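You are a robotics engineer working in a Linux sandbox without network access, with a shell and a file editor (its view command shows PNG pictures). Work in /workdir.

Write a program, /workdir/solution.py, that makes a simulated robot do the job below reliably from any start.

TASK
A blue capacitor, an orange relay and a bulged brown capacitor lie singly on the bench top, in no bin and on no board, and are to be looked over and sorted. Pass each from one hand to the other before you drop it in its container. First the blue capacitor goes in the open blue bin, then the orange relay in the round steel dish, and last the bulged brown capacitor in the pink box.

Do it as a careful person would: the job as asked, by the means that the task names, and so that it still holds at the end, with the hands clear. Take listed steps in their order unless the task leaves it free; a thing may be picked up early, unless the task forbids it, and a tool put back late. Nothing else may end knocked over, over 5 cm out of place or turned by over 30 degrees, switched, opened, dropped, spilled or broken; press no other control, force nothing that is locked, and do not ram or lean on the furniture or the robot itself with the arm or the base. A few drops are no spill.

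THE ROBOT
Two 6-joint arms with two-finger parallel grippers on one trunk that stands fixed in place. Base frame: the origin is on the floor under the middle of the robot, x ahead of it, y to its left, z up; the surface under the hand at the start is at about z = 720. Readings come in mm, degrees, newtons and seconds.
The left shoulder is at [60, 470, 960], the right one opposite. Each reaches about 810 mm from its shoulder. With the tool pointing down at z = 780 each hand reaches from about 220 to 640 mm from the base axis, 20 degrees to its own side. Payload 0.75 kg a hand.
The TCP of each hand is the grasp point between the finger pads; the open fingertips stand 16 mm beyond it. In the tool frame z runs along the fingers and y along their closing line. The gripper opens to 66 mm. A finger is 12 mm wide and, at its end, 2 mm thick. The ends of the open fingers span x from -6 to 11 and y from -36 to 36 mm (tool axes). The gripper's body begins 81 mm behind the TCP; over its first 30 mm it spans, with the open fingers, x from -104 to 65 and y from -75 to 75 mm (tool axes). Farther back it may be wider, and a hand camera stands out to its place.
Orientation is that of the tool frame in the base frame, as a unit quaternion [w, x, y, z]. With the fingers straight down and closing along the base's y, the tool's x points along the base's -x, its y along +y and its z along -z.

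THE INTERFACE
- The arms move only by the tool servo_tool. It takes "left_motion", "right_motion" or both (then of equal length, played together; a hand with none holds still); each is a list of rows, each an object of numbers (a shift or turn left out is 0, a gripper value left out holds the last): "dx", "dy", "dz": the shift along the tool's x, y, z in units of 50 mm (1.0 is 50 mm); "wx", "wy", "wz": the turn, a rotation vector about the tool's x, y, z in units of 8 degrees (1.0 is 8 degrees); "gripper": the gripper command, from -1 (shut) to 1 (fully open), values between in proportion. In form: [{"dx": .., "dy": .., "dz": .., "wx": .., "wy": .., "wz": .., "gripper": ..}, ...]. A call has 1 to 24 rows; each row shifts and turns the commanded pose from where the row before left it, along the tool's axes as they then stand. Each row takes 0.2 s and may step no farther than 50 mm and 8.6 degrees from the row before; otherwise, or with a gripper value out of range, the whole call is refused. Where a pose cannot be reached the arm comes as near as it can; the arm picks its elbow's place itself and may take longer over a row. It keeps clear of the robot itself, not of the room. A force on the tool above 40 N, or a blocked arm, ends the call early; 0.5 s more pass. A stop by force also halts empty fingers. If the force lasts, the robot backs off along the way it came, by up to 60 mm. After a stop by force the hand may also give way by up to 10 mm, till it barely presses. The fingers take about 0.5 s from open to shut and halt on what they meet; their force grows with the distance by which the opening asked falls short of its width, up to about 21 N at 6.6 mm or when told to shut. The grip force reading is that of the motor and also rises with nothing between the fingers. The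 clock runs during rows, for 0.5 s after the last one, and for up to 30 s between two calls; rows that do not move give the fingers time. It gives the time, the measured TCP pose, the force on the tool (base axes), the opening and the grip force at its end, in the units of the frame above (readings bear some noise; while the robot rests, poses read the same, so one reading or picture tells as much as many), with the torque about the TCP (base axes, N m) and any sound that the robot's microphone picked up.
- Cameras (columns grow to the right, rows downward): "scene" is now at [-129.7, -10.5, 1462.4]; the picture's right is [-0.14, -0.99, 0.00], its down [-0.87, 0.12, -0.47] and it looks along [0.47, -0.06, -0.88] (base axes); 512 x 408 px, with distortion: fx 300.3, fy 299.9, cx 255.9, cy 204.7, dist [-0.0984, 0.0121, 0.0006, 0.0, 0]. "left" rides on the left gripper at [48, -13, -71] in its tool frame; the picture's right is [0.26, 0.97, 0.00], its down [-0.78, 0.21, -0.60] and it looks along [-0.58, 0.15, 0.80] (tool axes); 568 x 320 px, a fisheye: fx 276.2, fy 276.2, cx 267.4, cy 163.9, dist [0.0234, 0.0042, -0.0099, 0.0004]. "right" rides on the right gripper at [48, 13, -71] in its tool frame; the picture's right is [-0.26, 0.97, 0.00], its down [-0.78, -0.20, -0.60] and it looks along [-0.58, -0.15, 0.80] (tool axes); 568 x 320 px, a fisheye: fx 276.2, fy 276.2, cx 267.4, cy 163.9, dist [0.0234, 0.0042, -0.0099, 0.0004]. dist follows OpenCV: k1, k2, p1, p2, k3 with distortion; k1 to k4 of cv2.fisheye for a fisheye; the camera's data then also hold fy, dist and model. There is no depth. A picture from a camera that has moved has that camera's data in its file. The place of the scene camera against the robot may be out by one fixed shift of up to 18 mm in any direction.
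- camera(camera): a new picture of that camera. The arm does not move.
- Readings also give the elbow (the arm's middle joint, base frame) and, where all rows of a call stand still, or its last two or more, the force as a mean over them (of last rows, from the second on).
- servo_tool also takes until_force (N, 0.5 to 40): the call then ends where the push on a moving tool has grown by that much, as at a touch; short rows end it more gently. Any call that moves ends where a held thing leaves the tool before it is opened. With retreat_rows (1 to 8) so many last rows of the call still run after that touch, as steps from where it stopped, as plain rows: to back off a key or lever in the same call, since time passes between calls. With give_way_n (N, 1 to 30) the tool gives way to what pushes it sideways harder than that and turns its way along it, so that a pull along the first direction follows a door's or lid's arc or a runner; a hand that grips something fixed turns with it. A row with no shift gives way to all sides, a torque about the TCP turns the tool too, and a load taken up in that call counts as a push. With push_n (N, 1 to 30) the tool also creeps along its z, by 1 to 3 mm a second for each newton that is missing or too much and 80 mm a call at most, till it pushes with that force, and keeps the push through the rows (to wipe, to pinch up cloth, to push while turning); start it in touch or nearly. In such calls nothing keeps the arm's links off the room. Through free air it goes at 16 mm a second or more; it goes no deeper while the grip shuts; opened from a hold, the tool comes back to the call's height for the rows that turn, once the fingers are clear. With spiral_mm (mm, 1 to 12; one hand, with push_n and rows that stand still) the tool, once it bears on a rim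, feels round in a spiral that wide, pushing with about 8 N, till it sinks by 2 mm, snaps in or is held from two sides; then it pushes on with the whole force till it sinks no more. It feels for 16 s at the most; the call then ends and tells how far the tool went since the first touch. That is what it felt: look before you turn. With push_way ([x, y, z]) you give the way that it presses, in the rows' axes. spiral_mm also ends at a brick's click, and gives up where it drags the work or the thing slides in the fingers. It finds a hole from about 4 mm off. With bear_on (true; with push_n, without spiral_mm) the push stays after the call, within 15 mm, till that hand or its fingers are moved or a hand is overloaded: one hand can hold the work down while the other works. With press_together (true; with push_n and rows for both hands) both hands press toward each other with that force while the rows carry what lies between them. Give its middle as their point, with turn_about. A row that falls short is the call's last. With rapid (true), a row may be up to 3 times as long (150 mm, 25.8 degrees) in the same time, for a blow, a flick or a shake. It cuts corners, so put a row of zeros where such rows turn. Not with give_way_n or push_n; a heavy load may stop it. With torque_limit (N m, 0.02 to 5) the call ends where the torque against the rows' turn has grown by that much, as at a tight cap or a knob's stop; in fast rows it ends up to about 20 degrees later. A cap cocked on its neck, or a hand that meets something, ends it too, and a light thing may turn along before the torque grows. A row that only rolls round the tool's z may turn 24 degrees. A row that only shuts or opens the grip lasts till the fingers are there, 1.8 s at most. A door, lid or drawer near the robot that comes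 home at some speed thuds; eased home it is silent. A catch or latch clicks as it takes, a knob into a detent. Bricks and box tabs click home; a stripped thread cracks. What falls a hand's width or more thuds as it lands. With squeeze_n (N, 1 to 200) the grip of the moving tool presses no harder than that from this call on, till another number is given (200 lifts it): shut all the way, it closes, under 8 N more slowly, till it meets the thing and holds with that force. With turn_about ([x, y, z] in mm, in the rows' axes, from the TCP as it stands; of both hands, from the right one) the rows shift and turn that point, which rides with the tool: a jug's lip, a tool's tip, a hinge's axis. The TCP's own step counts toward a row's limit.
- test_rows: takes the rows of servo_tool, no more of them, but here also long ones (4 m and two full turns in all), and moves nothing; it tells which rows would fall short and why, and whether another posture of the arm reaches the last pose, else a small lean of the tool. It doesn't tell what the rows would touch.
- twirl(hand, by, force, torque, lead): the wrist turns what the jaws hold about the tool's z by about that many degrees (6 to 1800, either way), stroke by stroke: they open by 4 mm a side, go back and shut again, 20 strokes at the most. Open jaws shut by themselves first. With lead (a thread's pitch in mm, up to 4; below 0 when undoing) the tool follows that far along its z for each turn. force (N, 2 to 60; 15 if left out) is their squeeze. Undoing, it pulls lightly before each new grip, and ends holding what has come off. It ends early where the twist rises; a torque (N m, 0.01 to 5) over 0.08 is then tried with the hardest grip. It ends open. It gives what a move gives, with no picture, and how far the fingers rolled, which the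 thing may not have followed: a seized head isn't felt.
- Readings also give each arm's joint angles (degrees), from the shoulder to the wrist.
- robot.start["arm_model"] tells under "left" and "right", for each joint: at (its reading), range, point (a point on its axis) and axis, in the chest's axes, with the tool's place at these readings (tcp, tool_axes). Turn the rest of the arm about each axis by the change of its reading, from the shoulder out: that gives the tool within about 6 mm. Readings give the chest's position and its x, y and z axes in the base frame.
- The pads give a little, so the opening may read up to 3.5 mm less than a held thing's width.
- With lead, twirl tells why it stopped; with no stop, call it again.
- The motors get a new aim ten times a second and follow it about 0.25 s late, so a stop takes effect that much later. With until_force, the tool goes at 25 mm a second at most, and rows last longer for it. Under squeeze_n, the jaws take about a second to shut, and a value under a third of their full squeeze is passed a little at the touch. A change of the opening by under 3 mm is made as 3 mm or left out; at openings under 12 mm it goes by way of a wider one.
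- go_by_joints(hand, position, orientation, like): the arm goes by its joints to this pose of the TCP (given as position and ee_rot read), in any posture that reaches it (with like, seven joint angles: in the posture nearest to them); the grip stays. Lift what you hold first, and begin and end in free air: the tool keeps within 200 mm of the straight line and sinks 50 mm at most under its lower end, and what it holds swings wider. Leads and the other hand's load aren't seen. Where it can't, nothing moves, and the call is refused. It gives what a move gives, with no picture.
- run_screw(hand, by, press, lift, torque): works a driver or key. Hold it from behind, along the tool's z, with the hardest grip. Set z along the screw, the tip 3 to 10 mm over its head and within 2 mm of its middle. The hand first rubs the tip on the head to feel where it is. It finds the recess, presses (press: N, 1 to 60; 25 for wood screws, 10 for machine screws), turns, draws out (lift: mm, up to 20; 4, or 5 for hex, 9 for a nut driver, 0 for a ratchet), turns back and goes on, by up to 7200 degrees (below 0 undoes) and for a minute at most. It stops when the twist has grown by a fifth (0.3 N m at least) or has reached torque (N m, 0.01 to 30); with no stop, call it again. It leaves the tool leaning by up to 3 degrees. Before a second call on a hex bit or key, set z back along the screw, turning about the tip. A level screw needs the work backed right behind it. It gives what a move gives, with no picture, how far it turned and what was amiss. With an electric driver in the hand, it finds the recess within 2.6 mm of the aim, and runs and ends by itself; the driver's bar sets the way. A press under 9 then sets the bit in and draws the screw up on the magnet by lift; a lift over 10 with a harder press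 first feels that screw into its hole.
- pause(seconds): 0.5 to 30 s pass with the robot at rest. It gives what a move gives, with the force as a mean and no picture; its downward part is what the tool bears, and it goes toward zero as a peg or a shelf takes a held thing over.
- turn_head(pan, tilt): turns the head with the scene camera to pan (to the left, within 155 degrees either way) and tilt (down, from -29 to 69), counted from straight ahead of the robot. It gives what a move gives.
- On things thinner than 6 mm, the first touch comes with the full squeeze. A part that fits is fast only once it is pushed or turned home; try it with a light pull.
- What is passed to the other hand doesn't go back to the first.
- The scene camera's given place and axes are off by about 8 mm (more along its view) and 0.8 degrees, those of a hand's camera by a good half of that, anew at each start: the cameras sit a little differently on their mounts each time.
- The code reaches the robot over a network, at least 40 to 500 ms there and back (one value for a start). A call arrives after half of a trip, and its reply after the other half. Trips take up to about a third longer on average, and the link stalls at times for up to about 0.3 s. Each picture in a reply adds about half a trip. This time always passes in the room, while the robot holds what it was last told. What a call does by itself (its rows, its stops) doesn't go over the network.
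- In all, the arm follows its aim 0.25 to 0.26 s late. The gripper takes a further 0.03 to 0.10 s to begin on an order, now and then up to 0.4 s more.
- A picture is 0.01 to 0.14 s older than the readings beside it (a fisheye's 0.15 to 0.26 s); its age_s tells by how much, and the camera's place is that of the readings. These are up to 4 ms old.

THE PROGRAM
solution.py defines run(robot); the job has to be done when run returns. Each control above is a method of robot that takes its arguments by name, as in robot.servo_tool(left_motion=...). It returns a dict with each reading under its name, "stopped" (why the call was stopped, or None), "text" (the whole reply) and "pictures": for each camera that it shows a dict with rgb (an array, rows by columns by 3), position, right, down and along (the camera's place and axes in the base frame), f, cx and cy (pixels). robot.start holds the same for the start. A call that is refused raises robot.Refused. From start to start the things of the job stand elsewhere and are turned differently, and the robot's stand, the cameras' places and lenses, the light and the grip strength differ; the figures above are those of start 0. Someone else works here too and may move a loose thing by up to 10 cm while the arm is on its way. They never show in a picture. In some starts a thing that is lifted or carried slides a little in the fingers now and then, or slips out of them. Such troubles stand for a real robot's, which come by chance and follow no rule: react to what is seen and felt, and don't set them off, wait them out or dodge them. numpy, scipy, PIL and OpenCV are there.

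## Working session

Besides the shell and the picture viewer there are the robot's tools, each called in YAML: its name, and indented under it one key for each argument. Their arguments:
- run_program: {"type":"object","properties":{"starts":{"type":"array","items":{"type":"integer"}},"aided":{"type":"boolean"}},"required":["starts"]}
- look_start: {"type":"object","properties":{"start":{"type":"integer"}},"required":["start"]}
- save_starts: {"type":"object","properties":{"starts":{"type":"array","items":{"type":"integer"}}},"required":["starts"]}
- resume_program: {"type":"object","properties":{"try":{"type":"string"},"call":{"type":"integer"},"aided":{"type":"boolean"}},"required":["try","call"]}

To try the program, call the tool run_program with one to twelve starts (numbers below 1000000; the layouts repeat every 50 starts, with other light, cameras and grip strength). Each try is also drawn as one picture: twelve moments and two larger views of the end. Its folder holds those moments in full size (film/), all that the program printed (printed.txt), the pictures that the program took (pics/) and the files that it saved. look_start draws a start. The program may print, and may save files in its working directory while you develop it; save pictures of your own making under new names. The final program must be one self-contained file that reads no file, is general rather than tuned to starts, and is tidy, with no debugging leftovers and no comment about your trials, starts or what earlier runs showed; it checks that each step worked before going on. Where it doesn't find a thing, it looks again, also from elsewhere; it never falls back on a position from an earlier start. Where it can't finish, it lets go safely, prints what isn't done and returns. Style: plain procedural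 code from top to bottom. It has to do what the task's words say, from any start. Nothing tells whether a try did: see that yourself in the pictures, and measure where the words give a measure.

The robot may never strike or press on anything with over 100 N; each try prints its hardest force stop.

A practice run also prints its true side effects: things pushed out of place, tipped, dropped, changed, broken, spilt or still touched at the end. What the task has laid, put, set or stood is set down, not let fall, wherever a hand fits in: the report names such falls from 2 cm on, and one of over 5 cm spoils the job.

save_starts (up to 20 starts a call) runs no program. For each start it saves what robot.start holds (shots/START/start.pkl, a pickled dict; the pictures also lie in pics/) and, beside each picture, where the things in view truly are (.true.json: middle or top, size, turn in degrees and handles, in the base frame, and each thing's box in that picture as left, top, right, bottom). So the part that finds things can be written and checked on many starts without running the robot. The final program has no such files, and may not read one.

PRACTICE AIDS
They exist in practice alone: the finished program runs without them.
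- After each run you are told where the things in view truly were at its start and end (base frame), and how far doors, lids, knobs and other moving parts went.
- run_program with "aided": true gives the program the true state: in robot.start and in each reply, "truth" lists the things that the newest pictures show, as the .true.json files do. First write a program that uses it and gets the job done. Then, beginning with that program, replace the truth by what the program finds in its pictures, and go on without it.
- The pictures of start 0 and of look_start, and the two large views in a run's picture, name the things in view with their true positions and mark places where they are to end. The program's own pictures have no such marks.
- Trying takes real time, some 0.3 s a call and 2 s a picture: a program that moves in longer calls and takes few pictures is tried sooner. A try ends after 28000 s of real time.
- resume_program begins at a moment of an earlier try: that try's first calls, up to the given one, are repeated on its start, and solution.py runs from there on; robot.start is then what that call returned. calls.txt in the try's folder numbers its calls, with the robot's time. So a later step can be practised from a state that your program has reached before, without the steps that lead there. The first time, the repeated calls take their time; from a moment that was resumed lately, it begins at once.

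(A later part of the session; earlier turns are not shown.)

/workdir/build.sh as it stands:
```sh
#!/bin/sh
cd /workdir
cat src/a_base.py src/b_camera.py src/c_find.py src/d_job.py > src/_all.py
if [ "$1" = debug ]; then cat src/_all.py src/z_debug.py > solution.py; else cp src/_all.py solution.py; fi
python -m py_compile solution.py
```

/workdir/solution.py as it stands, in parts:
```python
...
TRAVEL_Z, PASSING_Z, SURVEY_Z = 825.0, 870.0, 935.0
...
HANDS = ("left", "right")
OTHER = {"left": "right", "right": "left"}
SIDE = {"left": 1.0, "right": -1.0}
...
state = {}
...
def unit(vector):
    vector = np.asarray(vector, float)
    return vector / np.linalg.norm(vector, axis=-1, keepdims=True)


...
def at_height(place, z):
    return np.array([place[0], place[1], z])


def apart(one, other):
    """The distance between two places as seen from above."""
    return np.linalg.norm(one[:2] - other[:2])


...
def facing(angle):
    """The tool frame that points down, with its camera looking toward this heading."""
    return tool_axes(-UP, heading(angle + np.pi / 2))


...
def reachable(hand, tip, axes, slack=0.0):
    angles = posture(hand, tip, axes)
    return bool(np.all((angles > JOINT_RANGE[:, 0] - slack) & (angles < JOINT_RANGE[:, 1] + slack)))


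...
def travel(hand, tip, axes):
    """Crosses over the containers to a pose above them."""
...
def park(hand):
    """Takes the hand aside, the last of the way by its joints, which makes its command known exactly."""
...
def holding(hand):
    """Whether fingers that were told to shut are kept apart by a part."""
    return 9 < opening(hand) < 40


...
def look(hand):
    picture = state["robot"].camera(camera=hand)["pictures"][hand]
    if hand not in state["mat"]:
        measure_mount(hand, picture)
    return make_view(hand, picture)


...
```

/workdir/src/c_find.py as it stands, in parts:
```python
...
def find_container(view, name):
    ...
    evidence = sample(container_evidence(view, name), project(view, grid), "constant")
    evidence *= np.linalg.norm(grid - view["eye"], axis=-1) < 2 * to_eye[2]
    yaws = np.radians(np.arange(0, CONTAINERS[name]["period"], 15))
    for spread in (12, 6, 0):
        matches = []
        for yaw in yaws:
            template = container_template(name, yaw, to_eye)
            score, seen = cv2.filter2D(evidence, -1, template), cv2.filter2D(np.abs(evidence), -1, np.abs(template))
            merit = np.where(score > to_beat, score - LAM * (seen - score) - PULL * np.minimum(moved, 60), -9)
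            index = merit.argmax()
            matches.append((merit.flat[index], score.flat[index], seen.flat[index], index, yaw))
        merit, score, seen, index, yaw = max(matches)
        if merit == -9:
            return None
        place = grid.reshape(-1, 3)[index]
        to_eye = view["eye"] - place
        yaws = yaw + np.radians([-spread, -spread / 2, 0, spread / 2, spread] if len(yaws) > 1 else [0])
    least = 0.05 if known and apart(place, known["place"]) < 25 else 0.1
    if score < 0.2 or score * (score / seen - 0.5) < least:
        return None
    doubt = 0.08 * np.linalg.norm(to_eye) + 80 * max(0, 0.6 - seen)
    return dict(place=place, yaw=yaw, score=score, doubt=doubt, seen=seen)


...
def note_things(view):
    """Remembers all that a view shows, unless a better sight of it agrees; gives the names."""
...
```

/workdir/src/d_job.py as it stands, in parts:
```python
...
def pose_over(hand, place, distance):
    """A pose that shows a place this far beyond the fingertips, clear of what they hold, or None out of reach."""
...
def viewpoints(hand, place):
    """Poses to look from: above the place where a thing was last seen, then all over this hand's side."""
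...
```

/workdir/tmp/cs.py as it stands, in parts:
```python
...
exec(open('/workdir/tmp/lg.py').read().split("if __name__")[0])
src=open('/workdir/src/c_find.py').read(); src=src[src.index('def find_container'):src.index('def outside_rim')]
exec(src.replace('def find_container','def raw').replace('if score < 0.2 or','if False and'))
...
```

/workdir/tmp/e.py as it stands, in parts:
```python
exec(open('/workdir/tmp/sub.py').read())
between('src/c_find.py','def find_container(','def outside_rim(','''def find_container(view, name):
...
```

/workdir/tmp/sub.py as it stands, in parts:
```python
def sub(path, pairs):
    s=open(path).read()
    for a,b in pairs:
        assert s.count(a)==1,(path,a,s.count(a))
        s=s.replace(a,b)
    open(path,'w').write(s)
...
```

```bash
cd /workdir; cat src/d_job.py; cat src/z_debug.py
```

```text
# ---------------------------------------------------------------- looking round

def above(tip, axes, height):
    """The pose drawn back along the fingers, slantwise so that the camera keeps the place well in view."""
    return tip + axes @ [0.2 * height, 0, -height], axes


def pose_over(hand, place, distance):
    """A pose that shows a place this far beyond the fingertips, clear of what they hold, or None out of reach."""
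    aside = 0.33 * distance - 17 if state["held"] is None else 0.19 * distance - 29
    for axes in leaning_outward(hand, place):
        tip = place + axes @ [aside, 0, -distance]
        if reachable(hand, tip, axes) and tip[2] > TRAVEL_Z - 15:
            return tip, axes
    return None


def viewpoints(hand, place):
    """Poses to look from: above the place where a thing was last seen, then all over this hand's side."""
    side = SIDE[hand]
    poses = []
    if place is not None:
        outward = unit(at_height(place - state["shoulder"][hand], 0))
        poses += [pose_over(hand, place + shift * outward, distance)
                  for shift, distance in ((0, 110), (0, 210), (70, 210), (-70, 210))]
    poses += [(np.array([x, side * y, SURVEY_Z]), facing(-side * np.radians(angle)))
              for x, y, angle in ((250, 110, 0), (365, 170, 0), (250, -20, 0), (330, 200, 90), (300, 330, 0),
                                  (420, 40, 0), (280, 40, 90))]
    return [pose for pose in poses if pose and reachable(hand, *pose)]


def search(name, hands):
    """Looks from one place after another until a thing is seen."""
    known = {**state["parts"], **state["containers"]}.get(name)
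    for hand in hands:
        park(OTHER[hand])
        for pose in viewpoints(hand, known and known["place"]):
            travel(hand, *pose)
            if name in note_things(look(hand)):
                return True
    return False


# ---------------------------------------------------------------- picking up

def hand_points(width):
    """Points on the fingers, the camera and the front of the gripper's body, in the tool frame."""
    camera = level_grid((30.0, -25.0), (69.0, 26.0), 12.5, -58.0)
    bar = level_grid((-30.0, -75.0), (31.0, 76.0), 15, -81.0)
    mount = level_grid((-104.0, -30.0), (-30.0, 31.0), 15, -81.0)
    return np.vstack([points.reshape(-1, 3) for points in (finger_points(width), camera, bar, mount)])


def room_round(points, name):
    """The least gap from these points to the containers, the other parts and the robot's own platform."""
    gaps = [np.hypot(np.maximum(points[:, 0] - PLATFORM[0], 0), np.maximum(points[:, 2] - PLATFORM[1], 0)) - 2]
    for container in state["containers"]:
        gaps.append(np.hypot(outside_rim(container, points) + 5, np.maximum(points[:, 2] - RIM_Z + 5, 0)) - 5)
    for other, part in state["parts"].items():
        if other != name:
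            gaps.append(np.linalg.norm(points - part["place"], axis=1) - 17)
    return np.min(gaps)


def width_along(part, direction):
    return np.abs(direction @ part["axes"]) @ part["shape"]["size"]


def yaw_of(part):
    return np.arctan2(part["axes"][1, 0], part["axes"][0, 0])


def grasp_pose(part, grasp):
    """The fingertips' pose for a grasp: square to the part, past its middle and just off what it rests on."""
    quarters = np.round((grasp["yaw"] - yaw_of(part)) / (np.pi / 2))
    axes = facing(yaw_of(part) + quarters * np.pi / 2) @ turn([0, grasp["tilt"], 0])
    depth = min(part["shape"]["size"][2] / 2 - 3.3 - 5 * abs(np.sin(grasp["tilt"])), 7)
    tip = part["place"] + axes[:, 2] * depth / np.cos(grasp["tilt"])
    return at_height(tip, max(tip[2], BENCH_Z)), axes


def room_for(name, grasp, tip, axes):
    """The least gap round the open hand, at a pose and on its way down to it."""
    points = (hand_points(grasp["width"] + grasp["spare"]) - TIP) @ axes.T
    return min(room_round(above(tip, axes, height)[0] + points, name) for height in (0, 25, 45))


def grasps(hand, name):
    """The grasps within reach that keep clear of everything else, the best first."""
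    part = state["parts"][name]
    now, now_axes = tool_pose(hand)
    found = []
    for quarter, tilt, spare in product(range(4), np.radians(np.arange(-30, 31, 6)), (18, 11)):
        width = part["shape"]["size"][1 - quarter % 2]
        grasp = dict(yaw=yaw_of(part) + quarter * np.pi / 2, tilt=tilt, width=width, spare=spare)
        tip, axes = grasp_pose(part, grasp)
        if reachable(hand, tip, axes) and reachable(hand, *above(tip, axes, 100)):
            room = room_for(name, grasp, tip, axes)
            awkward = 9 * abs(tilt) + 3 * (quarter % 2) + 0.4 * (18 - spare) + 0.5 * abs(posture(hand, tip, axes)[5])
            lined_up = (apart(above(tip, axes, HOVER)[0], now) < 18
                        and np.linalg.norm(turn_between(now_axes, axes)) < np.radians(15))
            if room > -2:
                found.append(dict(grasp, lined_up=lined_up, room=room, cost=awkward - min(room, 14) - 5 * lined_up))
    return sorted(found, key=lambda grasp: grasp["cost"])


def choose_grasp(hand, name):
    return next(iter(grasps(hand, name)), None)


def choose_nudge(hand, name):
    """A grasp whose open fingers can slide the part along their closing line toward the middle, or None."""
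    part = state["parts"][name]
    found = []
    for grasp in grasps(hand, name):
        tip, axes = grasp_pose(part, grasp)
        for longest in (70, 45):
            way = axes[:, 1] * np.clip(axes[:, 1] @ (MIDDLE - part["place"]), -longest, longest)
            room = min(room_for(name, grasp, tip + share * way, axes) for share in (0.25, 0.5, 0.75, 1))
            if np.linalg.norm(way) > 25 and room > 0 and reachable(hand, tip + way, axes):
                found.append(dict(grasp, way=way, cost=grasp["cost"] - min(room, 14) - 0.3 * np.linalg.norm(way)))
    return min(found, key=lambda grasp: grasp["cost"], default=None)


def hover(hand, name, choose):
    """Hangs the hand over a part, lined up for a grasp that a look from there bears out; gives that grasp."""
    seen = False
    for _ in range(7):
        grasp = choose(hand, name)
        if grasp is None or seen and grasp["lined_up"]:
            return grasp
        travel(hand, *above(*grasp_pose(state["parts"][name], grasp), HOVER))
        seen = name in note_things(look(hand))
        if not (seen or search(name, [hand])):
            break
    return None


def descend(hand, name, grasp):
    """Lowers the open fingers round a part in steps, looking at each whether it is still where it was."""
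    tip, axes = grasp_pose(state["parts"][name], grasp)
    for height, leeway in ((50, 12), (19, 8)):
        if not settle(hand, *above(tip, axes, height), within=2.5, stride=15.0, tries=3):
            return False
        view = look(hand)
        part = find_part(view, name) or still_there(view, name) and state["parts"][name]
        if not part:
            return False
        state["parts"][name] = part
        if apart(grasp_pose(part, grasp)[0], tip) > leeway or width_along(part, axes[:, 1]) > grasp["width"] + 8:
            return False
        tip, axes = grasp_pose(part, grasp)
    return lower(hand, tip, axes)


def lower(hand, tip, axes):
    """Goes down to a pose, but no longer presses on once the fingers seem to have touched down just short of it."""
    goal = tip
    for attempt in range(3):
        if not move(hand, goal, axes, stride=10.0):
            return False
        reached = tool_pose(hand)[0]
        goal = at_height(tip, max(tip[2], reached[2] - 1.5))
        if np.linalg.norm(reached - goal) < 2.2 and (attempt or reached[2] < tip[2] + 3):
            break
    return apart(reached, tip) < 5 and reached[2] < tip[2] + 12


def note_held(hand, part):
    """Remembers how a part sits in the fingers that have just centred and squared it."""
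    tip, axes = tool_pose(hand)
    own_axes = axes.T @ part["axes"]
    gripped = np.abs(own_axes[1]).argmax()
    squaring = turn(np.cross(own_axes[:, gripped] * np.sign(own_axes[1, gripped]), [0, 1, 0]))
    place = axes.T @ (part["place"] - tip) * [1, 0, 1]
    state["held"] = dict(hand=hand, shape=part["shape"], place=place, axes=squaring @ own_axes)


def held_part(hand):
    tip, axes = tool_pose(hand)
    held = state["held"]
    return dict(held, place=tip + axes @ held["place"], axes=axes @ held["axes"])


def straddle(hand, name, choose):
    """Gets the open fingers down on either side of a part; gives the grasp, or None."""
    park(OTHER[hand])
    for _ in range(4):
        grasp = hover(hand, name, choose)
        if grasp is None:
            return None
        grip(hand, grasp["width"] + grasp["spare"])
        if descend(hand, name, grasp):
            return grasp
        withdraw(hand)
    return None


def withdraw(hand):
    rise(hand)
    grip(hand, WIDE)


def pick(hand, name):
    """Picks a part up; gives the grasp, or None."""
    grasp = straddle(hand, name, choose_grasp)
    if grasp is None:
        return None
    grip(hand, 0)
    if holding(hand) and abs(opening(hand) + 1.5 - grasp["width"]) < 7:
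        note_held(hand, state["parts"][name])
        state["lifted"].add(name)
        rise(hand)
        return grasp if holding(hand) else None
    grip(hand, grasp["width"] + grasp["spare"])
    withdraw(hand)
    return None


def nudge(hand, name):
    """Slides a part toward the other hand without taking hold of it."""
    grasp = straddle(hand, name, choose_nudge)
    if grasp:
        tip, axes = grasp_pose(state["parts"][name], grasp)
        move(hand, tip + grasp["way"] + 2 * UP, axes, stride=6.0)
        move(hand, tool_pose(hand)[0] - 4 * unit(grasp["way"]), axes)
        state["parts"][name]["place"] = state["parts"][name]["place"] + grasp["way"]
        withdraw(hand)


# ---------------------------------------------------------------- passing

def passing_axes(giver, tilt, swivel):
    """The two hands' axes face to face, dipping a little, with the fingers crossed and the taker's camera below."""
    frames = []
    for hand in (giver, OTHER[giver]):
        along = turn([SIDE[hand] * np.radians(12), 0, 0]) @ [0, -SIDE[hand], 0]
        closing = -SIDE[hand] * UP if hand == giver else [SIDE[hand], 0, 0]
        frames.append(turn(swivel * UP) @ tool_axes(along, np.array(closing)))
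    return frames[0] @ turn([0, tilt, 0]), frames[1]


def free_spot(name, near):
    """A place on the mat, close to this one, that is well away from the containers and the other parts."""
    spots = (near + level_grid((0.0, -60.0), (41.0, 61.0), 20, 0.0)).reshape(-1, 3)
    spots = [spot for spot in spots if container_at(spot) is None] or [near]
    return max(spots, key=lambda spot: min(room_round(spot[None], name), 60) - 0.3 * apart(spot, near))


def hand_over(giver, name, grasp):
    """Passes the held part to the other hand, which feels its way in by its camera."""
    taker = OTHER[giver]
    middle = at_height(free_spot(name, MIDDLE), PASSING_Z)
    for swivel in np.radians([0, 10, -10, 20, -20, 30, -30]):
        giver_axes, axes = passing_axes(giver, grasp["tilt"], swivel)
        if reachable(giver, middle, giver_axes) and all(reachable(taker, middle - back * axes[:, 2], axes) for back in (0, 120)):
            break
    else:
        return False
    move(taker, middle - 150 * axes[:, 2] + 40 * UP, axes)
    move(giver, middle + 25 * UP, giver_axes)
    if not (holding(giver) and settle(giver, middle, giver_axes, within=5)):
        return False
    for _ in range(3):
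        part = reach_in(taker, name, axes)
        if part:
            grip(taker, 0)
            if holding(taker) and abs(opening(taker) + 2 - width_along(part, axes[:, 1])) < 8:
                note_held(taker, part)
                grip(giver, WIDE)
                draw_back(giver)
                return True
            grip(taker, WIDE)
        draw_back(taker)
        if not holding(giver):
            break
    return False


def reach_in(taker, name, axes):
    """Brings the open fingers round the part in the other hand; gives that part as last seen, or None."""
    part = expected = held_part(OTHER[taker])
    for back, doubt in ((90, 40), (45, 12), (20, 8)):
        if not (settle(taker, *above(part["place"], axes, back), within=3) and holding(OTHER[taker])):
            return None
        part = find_held(look(taker), name, dict(expected, place=part["place"]), doubt)
        if part is None:
            return None
    arrived = settle(taker, part["place"] + 11 * axes[:, 2], axes, stride=12.0, tries=3)
    return part if arrived and holding(OTHER[taker]) else None


def draw_back(hand):
    tip, axes = tool_pose(hand)
    move(hand, tip - 80 * axes[:, 2], axes)


# ---------------------------------------------------------------- putting down

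def placing_pose(hand, place, floor, swivel=0.0):
    """The pose that holds the part just above a floor, with the fingers centred over this place at rim height.

    A hand that has to lean far to get there stays higher, to keep off the rim.
    """
    held = state["held"]
    for axes in leaning_outward(hand, place, swivel):
        below = width_along(held, axes[2]) / 2 - axes[2] @ held["place"]
        tip_z = floor + 6 + max(below, 0) + max(0, 120 * (0.92 + axes[2, 2]))
        tip = at_height(place, RIM_Z - 10) + axes[:, 2] * (tip_z - RIM_Z + 10) / axes[2, 2]
        if reachable(hand, tip, axes) and reachable(hand, tip - 100 * axes[:, 2], axes):
            return tip, axes
    return None


def just_over(tip, axes):
    """The pose drawn back along the fingers until they and their load clear a container's rim."""
    return tip + axes[:, 2] * (RIM_Z + 17 - tip[2]) / axes[2, 2], axes


def release(hand, name, tip, axes):
    """Lowers the held part to a pose, opens the fingers just enough and draws them out."""
    arrived = lower(hand, tip, axes)
    if holding(hand):
        state["parts"][name] = held_part(hand)
        if arrived or tool_pose(hand)[0][2] < tip[2] + 10:
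            grip(hand, opening(hand) + 8)
            withdraw(hand)
            state["held"] = None
            return True
    rise(hand)
    return False


def put_in(hand, name, container):
    """Carries the held part over its container, looks that it is centred there, and sets it in."""
    for attempt in range(5):
        if not (holding(hand) and search(container, [hand])):
            return False
        place = state["containers"][container]["place"]
        pose = placing_pose(hand, place, FLOOR_Z)
        if pose is None:
            continue
        travel(hand, *just_over(*pose))
        sight = find_container(look(hand), container)
        if sight:
            state["containers"][container] = sight
            pose = placing_pose(hand, sight["place"], FLOOR_Z)
        confirmed = apart(sight["place"], place) < 15 + 5 * attempt if sight else attempt > 0
        if confirmed and pose and holding(hand):
            settle(hand, *just_over(*pose), within=2.5, tries=3)
            if release(hand, name, *pose):
                return True
    return False


def set_down(hand, name):
    """Lays the held part on a free spot of the mat that both hands can reach."""
    park(OTHER[hand])
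    travel(hand, *viewpoints(hand, None)[0])
    note_things(look(hand))
    spots = (MIDDLE + level_grid((-40.0, -120.0), (61.0, 121.0), 20, 0.0)).reshape(-1, 3)
    poses = [placing_pose(hand, spot, BENCH_Z - 2, swivel)
             for spot in spots if container_at(spot) is None for swivel in np.radians([0, 45, 90, -45])]

    def merit(pose):
        room = room_round(pose[0] + (hand_points(45) - TIP) @ pose[1].T, name)
        return min(room, 25) - 0.05 * apart(pose[0], MIDDLE)

    if any(poses):
        tip, axes = max(filter(None, poses), key=merit)
        travel(hand, tip - 70 * axes[:, 2], axes)
        release(hand, name, tip, axes)


# ---------------------------------------------------------------- the job

def sort_part(name, container):
    """Passes a part to the hand nearer its container and sets it in; tells whether that was done."""
    if container not in state["containers"] and not search(container, HANDS):
        return False
    taker = min(HANDS, key=lambda hand: apart(state["containers"][container]["place"], state["shoulder"][hand]))
    giver, passed, placed = OTHER[taker], False, False
    for attempt in range(9):
        # Once it has been passed, a part that gets away is the second hand's to pick up.
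        hand = taker if passed else giver
        if (attempt or name not in state["parts"]) and not search(name, (hand, OTHER[hand])):
            if placed:
                print("The %s was set in the %s, but does not show there now." % (name, container))
            return placed
        if passed and container_at(state["parts"][name]["place"]) == container:
            return True
        if attempt and not choose_grasp(hand, name):
            nudge(OTHER[hand], name)
            continue
        grasp = pick(hand, name)
        if grasp and not passed:
            passed = hand_over(giver, name, grasp)
        placed = bool(grasp) and passed and put_in(taker, name, container)
        empty_hands(name)
    return False


def empty_hands(name):
    """Sets down a part that is still held, and opens both hands."""
    for hand in HANDS:
        if state["held"] and holding(hand):
            set_down(hand, name)
    state["held"] = None
    for hand in HANDS:
        if opening(hand) < WIDE - 5:
            withdraw(hand)


def begin(robot):
    start = robot.start
    state.update(robot=robot, reading=start, held=None, lifted=set(), parts={}, containers={}, mount={}, mat={},
                 aim={}, sag={}, shoulder={}, best_match=dict.fromkeys(CONTAINERS, 0.0),
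                 ruled_out={name: [] for name in CONTAINERS})
    for hand in HANDS:
        state["shoulder"][hand] = np.add(start["chest position"], start["arm_model"][hand]["point"][1])
        state["aim"][hand] = tool_pose(hand)
        state["sag"][hand] = JOINT_SAG.copy()
        measure_mount(hand, start["pictures"][hand])
    for hand in HANDS:
        park(hand)
    for hand in HANDS:
        park(OTHER[hand])
        for pose in viewpoints(hand, None)[:2]:
            travel(hand, *pose)
            note_things(look(hand))


def run(robot):
    begin(robot)
    jobs = list(JOBS)
    while jobs and sort_part(*jobs[0]):
        print("The %s is in the %s." % jobs.pop(0))
    for job in jobs:
        print("Not done: the %s is not known to be in the %s." % job)
    for hand in HANDS:
        park(hand)


# ---- practice only
import pickle, time, traceback, functools
np.set_printoptions(precision=1, suppress=True, linewidth=170)
LOG = []
STACK = []
FAILS = []
def _tap(robot):
    class Tap:
        start = robot.start
        Refused = robot.Refused
        def __getattr__(self, name):
            f = getattr(robot, name)
            def g(**k):
                if len(LOG) > 2500: raise RuntimeError('too many calls')
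                try:
                    r = f(**k)
                except robot.Refused as e:
                    print('REFUSED', name, STACK, str(e)[:150]); raise
                LOG.append(dict(call=name, args=k, reply=r, reading=state.get('reading'), stack=list(STACK), mount=dict(state.get('mount', {})),
                                mat=dict(state.get('mat', {})), parts={n: {k: v for k, v in p.items()} for n, p in state.get('parts', {}).items()},
                                containers=dict(state.get('containers', {})), held=state.get('held'), lifted=set(state.get('lifted', ()))))
                if name == 'camera' and r.get('truth') and state.get('held') and STACK[-1:] == ['put_in']:
                    h = state['held']['hand']; tip, axes = tool_pose(h)
                    t = min(r['truth'], key=lambda t: np.linalg.norm(np.array(t.get('centre', [0, 0, 0])) - tip))
                    print('HELD', t['name'][:6], axes.T @ (np.array(t['centre']) - tip), 'est', state['held']['place'], 'o', opening(h))
                if r.get('stopped'): print('STOP', ncalls(), STACK, r['stopped'][17:62])
                return r
            return g
    LOG.append(dict(call='start', reply=robot.start))
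    return Tap()
def ncalls(): return sum(e['call'] not in ('note', 'start') for e in LOG)
def _wrap(name, loud):
    f = globals()[name]
    def g(*a, **k):
        STACK.append(name)
        try:
            r = f(*a, **k)
        finally:
            STACK.pop()
        LOG.append(dict(call='note', name=name, args=[x for x in a if not (isinstance(x, dict) and 'rgb' in x) and not callable(x)], result=r, stack=list(STACK)))
        if loud and not r and (not FAILS or FAILS[-1] != ncalls()):
            FAILS.append(ncalls())
            if len(FAILS) < 9: print('F', name, [x[:6] for x in a if isinstance(x, str)], STACK[-1:], ncalls())
        return r
    globals()[name] = g
for _n in ('search', 'hover', 'descend', 'pick', 'hand_over', 'reach_in', 'release', 'put_in', 'settle', 'move', 'find_held', 'lower'): _wrap(_n, True)
for _n in ('set_down', 'park', 'find_part', 'find_container', 'choose_grasp', 'choose_nudge', 'nudge', 'sort_part'): _wrap(_n, False)
_run = run
def run(robot):
    try:
        _run(_tap(robot))
    except Exception:
        print(traceback.format_exc()[-500:])
    finally:
        print('calls', ncalls(), 't', state['reading']['t'])
        pickle.dump(LOG, open('log.pkl', 'wb'))
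```

```bash
cd /workdir; cat tmp/sub.py; cat > tmp/e1.py <<'EOF'
exec(open('/workdir/tmp/sub.py').read())
sub('/workdir/src/c_find.py', [
("score - LAM * (seen - score) - PULL * np.minimum(moved, 60), -9)", "2 * score - seen - 0.0003 * np.minimum(moved, 60), -9)"),
("return dict(place=place, yaw=yaw, score=score, doubt=doubt, seen=seen)", "return dict(place=place, yaw=yaw, score=score, doubt=doubt)"),
])
s = open('/workdir/src/d_job.py').read()
a = s.index("def viewpoints(hand, place):"); b = s.index("# ---------------------------------------------------------------- picking up")
s = s[:a] + '''def close_views(hand, thing):
    """Poses to look from at the place where a thing was last seen."""
    if thing is None:
        return []
    outward = unit(at_height(thing["place"] - state["shoulder"][hand], 0))
    poses = [pose_over(hand, thing["place"] + shift * outward, distance)
             for shift, distance in ((0, 110), (0, 210), (70, 210), (-70, 210))]
    return [pose for pose in poses if pose]


def wide_views(hand):
    """Poses to look from all over this hand's side of the bench."""
    side = SIDE[hand]
    poses = [(np.array([x, side * y, SURVEY_Z]), facing(-side * np.radians(angle)))
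             for x, y, angle in ((250, 110, 0), (365, 170, 0), (250, -20, 0), (330, 200, 90), (300, 330, 0),
                                 (420, 40, 0), (280, 40, 90))]
    return [pose for pose in poses if reachable(hand, *pose)]


def look_from(hand, poses, name):
    """Looks from one pose after another until a thing is seen; tells whether it was."""
    park(OTHER[hand])
    for pose in poses:
        travel(hand, *pose)
        if name in note_things(look(hand)):
            return True
    return False


def search(name, hands):
    """Looks for a thing where it was last seen, then everywhere."""
    known = state["parts"].get(name)
    return any(look_from(hand, close_views(hand, known) + wide_views(hand), name) for hand in hands)


def nearest_hand(place, hands):
    return min(hands, key=lambda hand: apart(place, state["shoulder"][hand]))


def locate(container, hands):
    """Finds a container and makes sure of it from close by; a place where it doesn't show from there is ruled out."""
    for _ in range(5):
        if container not in state["containers"] and not search(container, hands):
            break
        known = state["containers"][container]
        hand = nearest_hand(known["place"], hands)
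        if not look_from(hand, close_views(hand, known), container):
            state["ruled_out"][container].append(state["containers"].pop(container)["place"])
            state["best_match"][container] = 0.0
        elif apart(state["containers"][container]["place"], known["place"]) < 130:
            return True
    return False


''' + s[b:]
open('/workdir/src/d_job.py', 'w').write(s)
sub('/workdir/src/d_job.py', [
("if not (holding(hand) and search(container, [hand])):", "if not (holding(hand) and locate(container, [hand])):"),
("travel(hand, *viewpoints(hand, None)[0])", "travel(hand, *wide_views(hand)[0])"),
('''    if container not in state["containers"] and not search(container, HANDS):
        return False
    taker = min(HANDS, key=lambda hand: apart(state["containers"][container]["place"], state["shoulder"][hand]))
''', '''    if state["best_match"][container] < 0.5 and not locate(container, HANDS):
        return False
    taker = nearest_hand(state["containers"][container]["place"], HANDS)
'''),
("for pose in viewpoints(hand, None)[:2]:", "for pose in wide_views(hand)[:2]:"),
])
sub('/workdir/src/z_debug.py', [("for _n in ('search', 'hover',", "for _n in ('locate', 'search', 'hover',")])
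EOF
python tmp/e1.py; ./build.sh debug; grep -n "viewpoints\|LAM\|PULL" solution.py; cat tmp/lg.py
```

```text
def sub(path, pairs):
    s=open(path).read()
    for a,b in pairs:
        assert s.count(a)==1,(path,a,s.count(a))
        s=s.replace(a,b)
    open(path,'w').write(s)
def between(path,a,b,new):
    s=open(path).read(); i=s.index(a); j=s.index(b,i); open(path,'w').write(s[:i]+new+s[j:])
import pickle,sys,glob,numpy as np,cv2
exec(open('/workdir/src/_all.py').read()); exec(open('/workdir/tmp/crop.py').read())
np.set_printoptions(precision=1,suppress=True,linewidth=190)
def load(run):
    r,_,st=str(run).partition('.'); L=pickle.load(open(glob.glob(f'/workdir/runs/{int(r):03d}_start{st or "*"}/log.pkl')[0],'rb')); n=0
    st=L[0]['reply']; state['shoulder']={h:np.add(st['chest position'],st['arm_model'][h]['point'][1]) for h in HANDS}
    for e in L:
        if e['call'] not in('note','start'): n+=1
        e['n']=n
    return L
def reshape(p):
    if not p: return p
    return p
def view_of(e):
    state.update(reading=e['reading'],mount=dict(e['mount']),mat=dict(e['mat']),parts={k:reshape(p) for k,p in e['parts'].items()},containers={k:{'doubt':30,**c} for k,c in e['containers'].items()},held=reshape(e['held']),lifted=e.get('lifted',set()))
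    h=e['args']['camera']
    if state['held'] and 'hand' not in state['held']: state['held']=dict(state['held'],hand=next((x for x in HANDS if opening(x)<33),None))
    return make_view(h,e['reply']['pictures'][h])
def yawof(A): return np.degrees(np.arctan2(A[1,0],A[0,0]))
def fmt(r):
    if isinstance(r,dict):
        if 'seen' in r: return f"{r['place'][:2]} y{np.degrees(r['yaw']):.0f} {r['score']:.2f}/{r['seen']:.2f}"
        if 'shape' in r: return f"{r['place']} y{yawof(r['axes']):.0f} {r['shape']['size'].astype(int)} s{r.get('share',0):.2f} m{r.get('misfit',0):.1f} L{r.get('level',0):.2f}"
        if 'spare' in r: return f"y{np.degrees(r.get('yaw',0)):.0f} t{np.degrees(r['tilt']):.0f} w{r['width']:.0f}+{r['spare']} room{r['room']:.0f}"
    return str(r)
def show(L,a,b,only=None):
    for e in L:
        if not a<=e['n']<=b or e['call']=='start': continue
        if e['call']=='note':
            if e['name'] in('move','settle','park') and (e['result'] or e['name']=='park'): continue
            if e['name'] in('find_part','find_container') and (not e['result'] or (only and e['args'][0] not in only)): continue
            print('     ',e['name'],[x for x in e['args'] if isinstance(x,str)],fmt(e['result']))
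        elif e['call']=='camera': print(e['n'],'look',e['args']['camera'],e['stack'][-1:])
        else:
            h=e['args'].get('hand') or list(e['args'])[0].split('_')[0]; state['reading']=e['reply']; rows=e['args'].get(h+'_motion',[{}])
            print(e['n'],h[0],'grip' if 'gripper' in rows[0] else len(rows),tool_pose(h)[0],'o%.1f'%opening(h),np.array(e['reply'][h+'_wrist_force']).round().astype(int),[x for x in e['stack'] if x!='move'][-2:],e['reply']['stopped'] or '')
if __name__=='__main__':
    show(load(sys.argv[1]),int(sys.argv[2]),int(sys.argv[3]),sys.argv[4:] or None)
```

run_program:
  starts: [15,16,12,17,18,19]

```text
start 15: the program ran to its end; ended at 268 s after 144 calls; force stops 0; side effects: none; picture: runs/018_start15/film.png
truly, at the start (base frame, mm): blue capacitor middle [276.0, -110.0, 729.0], turned -90.0 degrees; blue parts bin middle [310.0, 218.0, 745.0], turned -116.0 degrees; orange relay middle [320.0, -56.0, 727.0], turned -60.0 degrees; steel dish middle [426.0, -5.0, 745.0], turned 91.0 degrees; bulged brown capacitor middle [256.0, 0.0, 729.0], turned -90.0 degrees; pink antistatic box middle [372.0, -190.0, 745.0], turned 108.0 degrees; job card middle [540.0, -80.0, 720.0], turned -93.0 degrees; sponge middle [530.0, -260.0, 736.0]; board brush middle [510.0, 80.0, 736.0], turned 0.0 degrees; flux remover spray button middle [620.0, 85.0, 862.0], slid to -0.0 (shut 0.0, open 3.0); blue ink pad middle [640.0, -135.0, 726.0], turned -90.0 degrees; flux remover can middle [620.0, 85.0, 785.0], turned -90.0 degrees; print button middle [700.0, -43.0, 784.0], slid to -0.0 (shut 0.0, open 3.0); tub lid middle [700.0, -260.0, 776.0], turned -90.0 degrees; parts scale tare button middle [504.0, 185.0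, 739.0], slid to -0.0 (shut 0.0, open 2.0); label printer switch middle [700.0, 13.0, 789.0], turned to 0.0 degrees (shut 0.0, open 60.0)
truly, at the end (base frame, mm): blue capacitor middle [307.0, 237.0, 733.0], turned -52.0 degrees; blue parts bin middle [310.0, 218.0, 745.0], turned -116.0 degrees; orange relay middle [424.0, -5.0, 731.0], turned -33.0 degrees; steel dish middle [421.0, -9.0, 745.0], turned 93.0 degrees; bulged brown capacitor middle [372.0, -196.0, 733.0], turned 50.0 degrees; pink antistatic box middle [372.0, -190.0, 745.0], turned 108.0 degrees; sponge middle [530.0, -260.0, 736.0]; blue wiping cloth middle [432.0, -642.0, 801.0], its own corners [[309.0, -516.0, 801.0], [305.0, -755.0, 802.0], [546.0, -762.0, 801.0], [551.0, -523.0, 801.0]], 100% lying open; red control board middle [525.0, 560.0, 727.0], turned -90.0 degrees; parts scale middle [590.0, 240.0, 729.0], turned -90.0 degrees; top cabinet drawer middle [424.0, -640.0, 670.0], slid to 0.0 (shut 0.0, open 420.0); board brush middle [510.0, 80.0, 736.0], turned 0.0 degrees; red bottle cap middle [720.0, -470.0, 943.0], turned -90.0 degrees; flux remover spray button middle [620.0, 85.0, 862.0], slid to -0.0 (shut 0.0, open 3.0); cleaner bottle middle [720.0, -470.0, 874.0], turned -90.0 degrees; job card middle [540.0, -80.0, 720.0], turned -93.0 degrees
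truly, parts that move: flux remover spray button slides from 0 (shut) to 3 (open) mm: -0 at the start, -0 to -0 on the way, -0 at the end; print button slides from 0 (shut) to 3 (open) mm: -0 at the start, -0 to -0 on the way, -0 at the end; parts scale tare button slides from 0 (shut) to 2 (open) mm: -0 at the start, -0 to -0 on the way, -0 at the end; label printer switch turns from 0 (shut) to 60 (open) degrees: 0 at the start, 0 to 0 on the way, 0 at the end; green start button slides from 0 (shut) to 3 (open) mm: -0 at the start, -0 to -0 on the way, -0 at the end; top cabinet drawer slides from 0 (shut) to 420 (open) mm: 0 at the start, 0 to 0 on the way, 0 at the end; board tester switch turns from 0 (shut) to 60 (open) degrees: 0 at the start, 0 to 0 on the way, 0 at the end
The blue capacitor is in the blue bin.
The orange relay is in the steel dish.
The brown capacitor is in the pink box.
calls 144 t 268.1

start 16: the program ran to its end; ended at 219 s after 136 calls; force stops 0; side effects: none; picture: runs/018_start16/film.png
truly, at the start (base frame, mm): blue capacitor middle [326.0, -110.0, 729.0], turned -90.0 degrees; blue parts bin middle [381.0, 166.0, 745.0], turned -78.0 degrees; orange relay middle [370.0, -56.0, 727.0], turned -60.0 degrees; steel dish middle [485.0, -73.0, 745.0], turned 25.0 degrees; bulged brown capacitor middle [306.0, 0.0, 729.0], turned -90.0 degrees; pink antistatic box middle [367.0, -261.0, 745.0], turned 132.0 degrees; parts scale tare button middle [554.0, 185.0, 739.0], slid to -0.0 (shut 0.0, open 2.0); flux remover spray button middle [670.0, 85.0, 862.0], slid to -0.0 (shut 0.0, open 3.0); board brush middle [560.0, 80.0, 736.0], turned 0.0 degrees; flux remover can middle [670.0, 85.0, 785.0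], turned -90.0 degrees; sponge middle [580.0, -260.0, 736.0]
truly, at the end (base frame, mm): blue capacitor middle [372.0, 165.0, 733.0], turned 130.0 degrees; blue parts bin middle [381.0, 166.0, 745.0], turned -78.0 degrees; orange relay middle [484.0, -78.0, 731.0], turned -39.0 degrees; steel dish middle [487.0, -78.0, 745.0], turned 27.0 degrees; bulged brown capacitor middle [353.0, -278.0, 733.0], turned -146.0 degrees; pink antistatic box middle [367.0, -261.0, 745.0], turned 132.0 degrees; blue wiping cloth middle [482.0, -642.0, 801.0], its own corners [[359.0, -516.0, 801.0], [355.0, -755.0, 802.0], [596.0, -762.0, 801.0], [601.0, -523.0, 801.0]], 100% lying open; sponge middle [580.0, -260.0, 736.0]; parts scale tare button middle [554.0, 185.0, 739.0], slid to -0.0 (shut 0.0, open 2.0); red control board middle [575.0, 560.0, 727.0], turned -90.0 degrees; parts scale middle [640.0, 240.0, 729.0], turned -90.0 degrees; top cabinet drawer middle [474.0, -640.0, 670.0], slid to 0.0 (shut 0.0, open 420.0); board brush middle [560.0, 80.0, 736.0], turned 0.0 degrees
truly, parts that move: parts scale tare button slides from 0 (shut) to 2 (open) mm: -0 at the start, -0 to -0 on the way, -0 at the end; flux remover spray button slides from 0 (shut) to 3 (open) mm: -0 at the start, -0 to -0 on the way, -0 at the end; green start button slides from 0 (shut) to 3 (open) mm: -0 at the start, -0 to -0 on the way, -0 at the end; top cabinet drawer slides from 0 (shut) to 420 (open) mm: 0 at the start, 0 to 0 on the way, 0 at the end; print button slides from 0 (shut) to 3 (open) mm: -0 at the start, -0 to -0 on the way, -0 at the end; label printer switch turns from 0 (shut) to 60 (open) degrees: 0 at the start, 0 to 0 on the way, 0 at the end
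The blue capacitor is in the blue bin.
The orange relay is in the steel dish.
The brown capacitor is in the pink box.
calls 136 t 218.8

start 12: the program ran to its end; ended at 249 s after 142 calls; force stops 0; side effects: none; picture: runs/018_start12/film.png
truly, at the start (base frame, mm): blue capacitor middle [276.0, -110.0, 729.0], turned -90.0 degrees; blue parts bin middle [309.0, 227.0, 745.0], turned 84.0 degrees; orange relay middle [320.0, -56.0, 727.0], turned -60.0 degrees; steel dish middle [414.0, -74.0, 745.0], turned 51.0 degrees; bulged brown capacitor middle [256.0, 0.0, 729.0], turned -90.0 degrees; pink antistatic box middle [323.0, -251.0, 745.0], turned 19.0 degrees; sponge middle [530.0, -260.0, 736.0]; parts scale tare button middle [504.0, 185.0, 739.0], slid to -0.0 (shut 0.0, open 2.0); flux remover spray button middle [620.0, 85.0, 862.0], slid to -0.0 (shut 0.0, open 3.0); board brush middle [510.0, 80.0, 736.0], turned 0.0 degrees; job card middle [540.0, -80.0, 720.0], turned -93.0 degrees; flux remover can middle [620.0, 85.0, 785.0], turned -90.0 degrees; blue ink pad middle [640.0, -135.0, 726.0], turned -90.0 degrees; parts scale middle [590.0, 240.0, 729.0], turned -90.0 degrees; tub lid middle [700.0, -260.0, 776.0], turned -90.0 degrees; parts tub middle [700.0, -260.0, 749.0], turned -90.0 degrees
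truly, at the end (base frame, mm): blue capacitor middle [308.0, 215.0, 733.0], turned 125.0 degrees; blue parts bin middle [309.0, 227.0, 745.0], turned 84.0 degrees; orange relay middle [421.0, -71.0, 731.0], turned -42.0 degrees; steel dish middle [418.0, -73.0, 745.0], turned 52.0 degrees; bulged brown capacitor middle [326.0, -255.0, 733.0], turned 38.0 degrees; pink antistatic box middle [323.0, -251.0, 745.0], turned 19.0 degrees; sponge middle [530.0, -260.0, 736.0]; blue wiping cloth middle [432.0, -642.0, 801.0], its own corners [[309.0, -516.0, 801.0], [305.0, -755.0, 802.0], [546.0, -762.0, 801.0], [551.0, -523.0, 801.0]], 100% lying open; parts scale tare button middle [504.0, 185.0, 739.0], slid to -0.0 (shut 0.0, open 2.0); blue capacitor middle [537.0, 535.0, 742.0], turned -90.0 degrees; red control board middle [525.0, 560.0, 727.0], turned -90.0 degrees; parts scale middle [590.0, 240.0, 729.0], turned -90.0 degrees; top cabinet drawer middle [424.0, -640.0, 670.0], slid to 0.0 (shut 0.0, open 420.0); board brush middle [510.0, 80.0, 736.0], turned 0.0 degrees; red bottle cap middle [720.0, -470.0, 943.0], turned -90.0 degrees; flux remover spray button middle [620.0, 85.0, 862.0], slid to -0.0 (shut 0.0, open 3.0)
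truly, parts that move: parts scale tare button slides from 0 (shut) to 2 (open) mm: -0 at the start, -0 to -0 on the way, -0 at the end; flux remover spray button slides from 0 (shut) to 3 (open) mm: -0 at the start, -0 to -0 on the way, -0 at the end; green start button slides from 0 (shut) to 3 (open) mm: -0 at the start, -0 to -0 on the way, -0 at the end; top cabinet drawer slides from 0 (shut) to 420 (open) mm: 0 at the start, 0 to 0 on the way, 0 at the end; board tester switch turns from 0 (shut) to 60 (open) degrees: 0 at the start, 0 to 0 on the way, 0 at the end; label printer switch turns from 0 (shut) to 60 (open) degrees: 0 at the start, 0 to 0 on the way, 0 at the end; print button slides from 0 (shut) to 3 (open) mm: -0 at the start, -0 to -0 on the way, -0 at the end
The blue capacitor is in the blue bin.
The orange relay is in the steel dish.
The brown capacitor is in the pink box.
calls 142 t 248.6

start 17: the program ran to its end; ended at 237 s after 168 calls; force stops 0; side effects: none; picture: runs/018_start17/film.png
truly, at the start (base frame, mm): blue capacitor middle [326.0, -160.0, 729.0], turned -90.0 degrees; blue parts bin middle [311.0, 143.0, 745.0], turned 90.0 degrees; orange relay middle [370.0, -106.0, 727.0], turned -60.0 degrees; steel dish middle [462.0, -138.0, 745.0], turned 73.0 degrees; bulged brown capacitor middle [306.0, -50.0, 729.0], turned -90.0 degrees; pink antistatic box middle [329.0, -332.0, 745.0], turned -102.0 degrees; sponge middle [580.0, -310.0, 736.0]; blue wiping cloth middle [482.0, -692.0, 801.0], its own corners [[360.0, -566.0, 801.0], [355.0, -805.0, 802.0], [597.0, -812.0, 801.0], [601.0, -573.0, 801.0]], 100% lying open; red bottle cap middle [770.0, -520.0, 943.0], turned -90.0 degrees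; cleaner bottle middle [770.0, -520.0, 874.0], turned -90.0 degrees; tub lid middle [750.0, -310.0, 776.0], turned -90.0 degrees; job card middle [590.0, -130.0, 720.0], turned -93.0 degrees; parts tub middle [750.0, -310.0, 749.0], turned -90.0 degrees; board brush middle [560.0, 30.0, 736.0], turned 0.0 degrees; flux remover spray button middle [670.0, 35.0, 862.0], slid to -0.0 (shut 0.0, open 3.0); blue ink pad middle [690.0, -185.0, 726.0], turned -90.0 degrees
truly, at the end (base frame, mm): blue capacitor middle [308.0, 135.0, 733.0], turned -54.0 degrees; blue parts bin middle [311.0, 143.0, 745.0], turned 90.0 degrees; orange relay middle [461.0, -139.0, 731.0], turned -53.0 degrees; steel dish middle [460.0, -138.0, 745.0], turned 74.0 degrees; bulged brown capacitor middle [326.0, -335.0, 733.0], turned 22.0 degrees; pink antistatic box middle [329.0, -332.0, 745.0], turned -102.0 degrees; sponge middle [580.0, -310.0, 736.0]; blue capacitor middle [587.0, 485.0, 742.0], turned -90.0 degrees; red control board middle [575.0, 510.0, 727.0], turned -90.0 degrees; blue wiping cloth middle [482.0, -692.0, 801.0], its own corners [[360.0, -566.0, 801.0], [355.0, -805.0, 802.0], [597.0, -812.0, 801.0], [601.0, -573.0, 801.0]], 100% lying open; job card middle [590.0, -130.0, 720.0], turned -93.0 degrees; parts scale middle [640.0, 190.0, 729.0], turned -90.0 degrees
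truly, parts that move: flux remover spray button slides from 0 (shut) to 3 (open) mm: -0 at the start, -0 to -0 on the way, -0 at the end; parts scale tare button slides from 0 (shut) to 2 (open) mm: -0 at the start, -0 to -0 on the way, -0 at the end; green start button slides from 0 (shut) to 3 (open) mm: -0 at the start, -0 to -0 on the way, -0 at the end; print button slides from 0 (shut) to 3 (open) mm: -0 at the start, -0 to -0 on the way, -0 at the end; label printer switch turns from 0 (shut) to 60 (open) degrees: 0 at the start, 0 to 0 on the way, 0 at the end; top cabinet drawer slides from 0 (shut) to 420 (open) mm: 0 at the start, 0 to 0 on the way, 0 at the end
F descend ['right', 'blue c'] ['pick'] 20
The blue capacitor is in the blue bin.
The orange relay is in the steel dish.
The brown capacitor is in the pink box.
calls 168 t 237.0

start 18: the program ran to its end; ended at 224 s after 150 calls; force stops 0; side effects: none; picture: runs/018_start18/film.png
truly, at the start (base frame, mm): blue capacitor middle [326.0, -60.0, 729.0], turned -90.0 degrees; blue parts bin middle [348.0, 213.0, 745.0], turned 62.0 degrees; orange relay middle [370.0, -6.0, 727.0], turned -60.0 degrees; steel dish middle [479.0, -6.0, 745.0], turned 179.0 degrees; bulged brown capacitor middle [306.0, 50.0, 729.0], turned -90.0 degrees; pink antistatic box middle [328.0, -195.0, 745.0], turned 84.0 degrees; board brush middle [560.0, 130.0, 736.0], turned 0.0 degrees; parts scale tare button middle [554.0, 235.0, 739.0], slid to -0.0 (shut 0.0, open 2.0); flux remover spray button middle [670.0, 135.0, 862.0], slid to -0.0 (shut 0.0, open 3.0); flux remover can middle [670.0, 135.0, 785.0], turned -90.0 degrees; job card middle [590.0, -30.0, 720.0], turned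 -93.0 degrees
truly, at the end (base frame, mm): blue capacitor middle [343.0, 219.0, 733.0], turned 141.0 degrees; blue parts bin middle [348.0, 213.0, 745.0], turned 62.0 degrees; orange relay middle [483.0, -4.0, 731.0], turned 47.0 degrees; steel dish middle [476.0, -9.0, 745.0], turned 179.0 degrees; bulged brown capacitor middle [329.0, -194.0, 733.0], turned 45.0 degrees; pink antistatic box middle [328.0, -195.0, 745.0], turned 84.0 degrees; blue wiping cloth middle [482.0, -592.0, 801.0], its own corners [[360.0, -466.0, 801.0], [355.0, -705.0, 802.0], [597.0, -712.0, 801.0], [601.0, -473.0, 801.0]], 100% lying open; sponge middle [580.0, -210.0, 736.0]; top cabinet drawer middle [474.0, -590.0, 670.0], slid to 0.0 (shut 0.0, open 420.0); parts scale middle [640.0, 290.0, 729.0], turned -90.0 degrees; board brush middle [560.0, 130.0, 736.0], turned 0.0 degrees; red control board middle [575.0, 610.0, 727.0], turned -90.0 degrees; flux remover spray button middle [670.0, 135.0, 862.0], slid to -0.0 (shut 0.0, open 3.0); green start button middle [697.0, 440.0, 752.0], slid to -0.0 (shut 0.0, open 3.0)
truly, parts that move: parts scale tare button slides from 0 (shut) to 2 (open) mm: -0 at the start, -0 to -0 on the way, -0 at the end; flux remover spray button slides from 0 (shut) to 3 (open) mm: -0 at the start, -0 to -0 on the way, -0 at the end; top cabinet drawer slides from 0 (shut) to 420 (open) mm: 0 at the start, 0 to 0 on the way, 0 at the end; label printer switch turns from 0 (shut) to 60 (open) degrees: 0 at the start, 0 to 0 on the way, 0 at the end; print button slides from 0 (shut) to 3 (open) mm: -0 at the start, -0 to -0 on the way, -0 at the end; green start button slides from 0 (shut) to 3 (open) mm: -0 at the start, -0 to -0 on the way, -0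 at the end
The blue capacitor is in the blue bin.
The orange relay is in the steel dish.
The brown capacitor is in the pink box.
calls 150 t 223.5

start 19: the program ran to its end; ended at 213 s after 137 calls; force stops 0; side effects: none; picture: runs/018_start19/film.png
truly, at the start (base frame, mm): blue capacitor middle [276.0, -160.0, 729.0], turned -90.0 degrees; blue parts bin middle [323.0, 118.0, 745.0], turned -29.0 degrees; orange relay middle [320.0, -106.0, 727.0], turned -60.0 degrees; steel dish middle [402.0, -128.0, 745.0], turned -97.0 degrees; bulged brown capacitor middle [256.0, -50.0, 729.0], turned -90.0 degrees; pink antistatic box middle [319.0, -279.0, 745.0], turned 85.0 degrees; flux remover spray button middle [620.0, 35.0, 862.0], slid to -0.0 (shut 0.0, open 3.0); board brush middle [510.0, 30.0, 736.0], turned 0.0 degrees; parts scale tare button middle [504.0, 135.0, 739.0], slid to -0.0 (shut 0.0, open 2.0); flux remover can middle [620.0, 35.0, 785.0], turned -90.0 degrees; sponge middle [530.0, -310.0, 736.0]; job card middle [540.0, -130.0, 720.0], turned -93.0 degrees; parts scale middle [590.0, 190.0, 729.0], turned -90.0 degrees; red bottle cap middle [720.0, -520.0, 943.0], turned -90.0 degrees; label printer switch middle [700.0, -37.0, 789.0], turned to 0.0 degrees (shut 0.0, open 60.0); tub lid middle [700.0, -310.0, 776.0], turned -90.0 degrees
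truly, at the end (base frame, mm): blue capacitor middle [275.0, 182.0, 733.0], turned -54.0 degrees; blue parts bin middle [323.0, 118.0, 745.0], turned -29.0 degrees; orange relay middle [408.0, -127.0, 731.0], turned -47.0 degrees; steel dish middle [404.0, -129.0, 745.0], turned -98.0 degrees; bulged brown capacitor middle [325.0, -284.0, 733.0], turned 31.0 degrees; pink antistatic box middle [319.0, -279.0, 745.0], turned 85.0 degrees; sponge middle [530.0, -310.0, 736.0]; blue capacitor middle [537.0, 485.0, 742.0], turned -90.0 degrees; red control board middle [525.0, 510.0, 727.0], turned -90.0 degrees; parts scale tare button middle [504.0, 135.0, 739.0], slid to -0.0 (shut 0.0, open 2.0); blue wiping cloth middle [432.0, -692.0, 801.0], its own corners [[310.0, -566.0, 801.0], [305.0, -805.0, 802.0], [547.0, -812.0, 801.0], [551.0, -573.0, 801.0]], 100% lying open; green start button middle [647.0, 340.0, 752.0], slid to -0.0 (shut 0.0, open 3.0); parts scale middle [590.0, 190.0, 729.0], turned -90.0 degrees; job card middle [540.0, -130.0, 720.0], turned -93.0 degrees; board tester switch middle [647.0, 490.0, 757.0], turned to 0.0 degrees (shut 0.0, open 60.0); blue capacitor middle [537.0, 665.0, 742.0], turned -90.0 degrees
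truly, parts that move: flux remover spray button slides from 0 (shut) to 3 (open) mm: -0 at the start, -0 to -0 on the way, -0 at the end; parts scale tare button slides from 0 (shut) to 2 (open) mm: -0 at the start, -0 to -0 on the way, -0 at the end; label printer switch turns from 0 (shut) to 60 (open) degrees: 0 at the start, 0 to 0 on the way, 0 at the end; green start button slides from 0 (shut) to 3 (open) mm: -0 at the start, -0 to -0 on the way, -0 at the end; board tester switch turns from 0 (shut) to 60 (open) degrees: 0 at the start, 0 to 0 on the way, 0 at the end; print button slides from 0 (shut) to 3 (open) mm: -0 at the start, -0 to -0 on the way, -0 at the end
The blue capacitor is in the blue bin.
The orange relay is in the steel dish.
The brown capacitor is in the pink box.
calls 137 t 213.4
```

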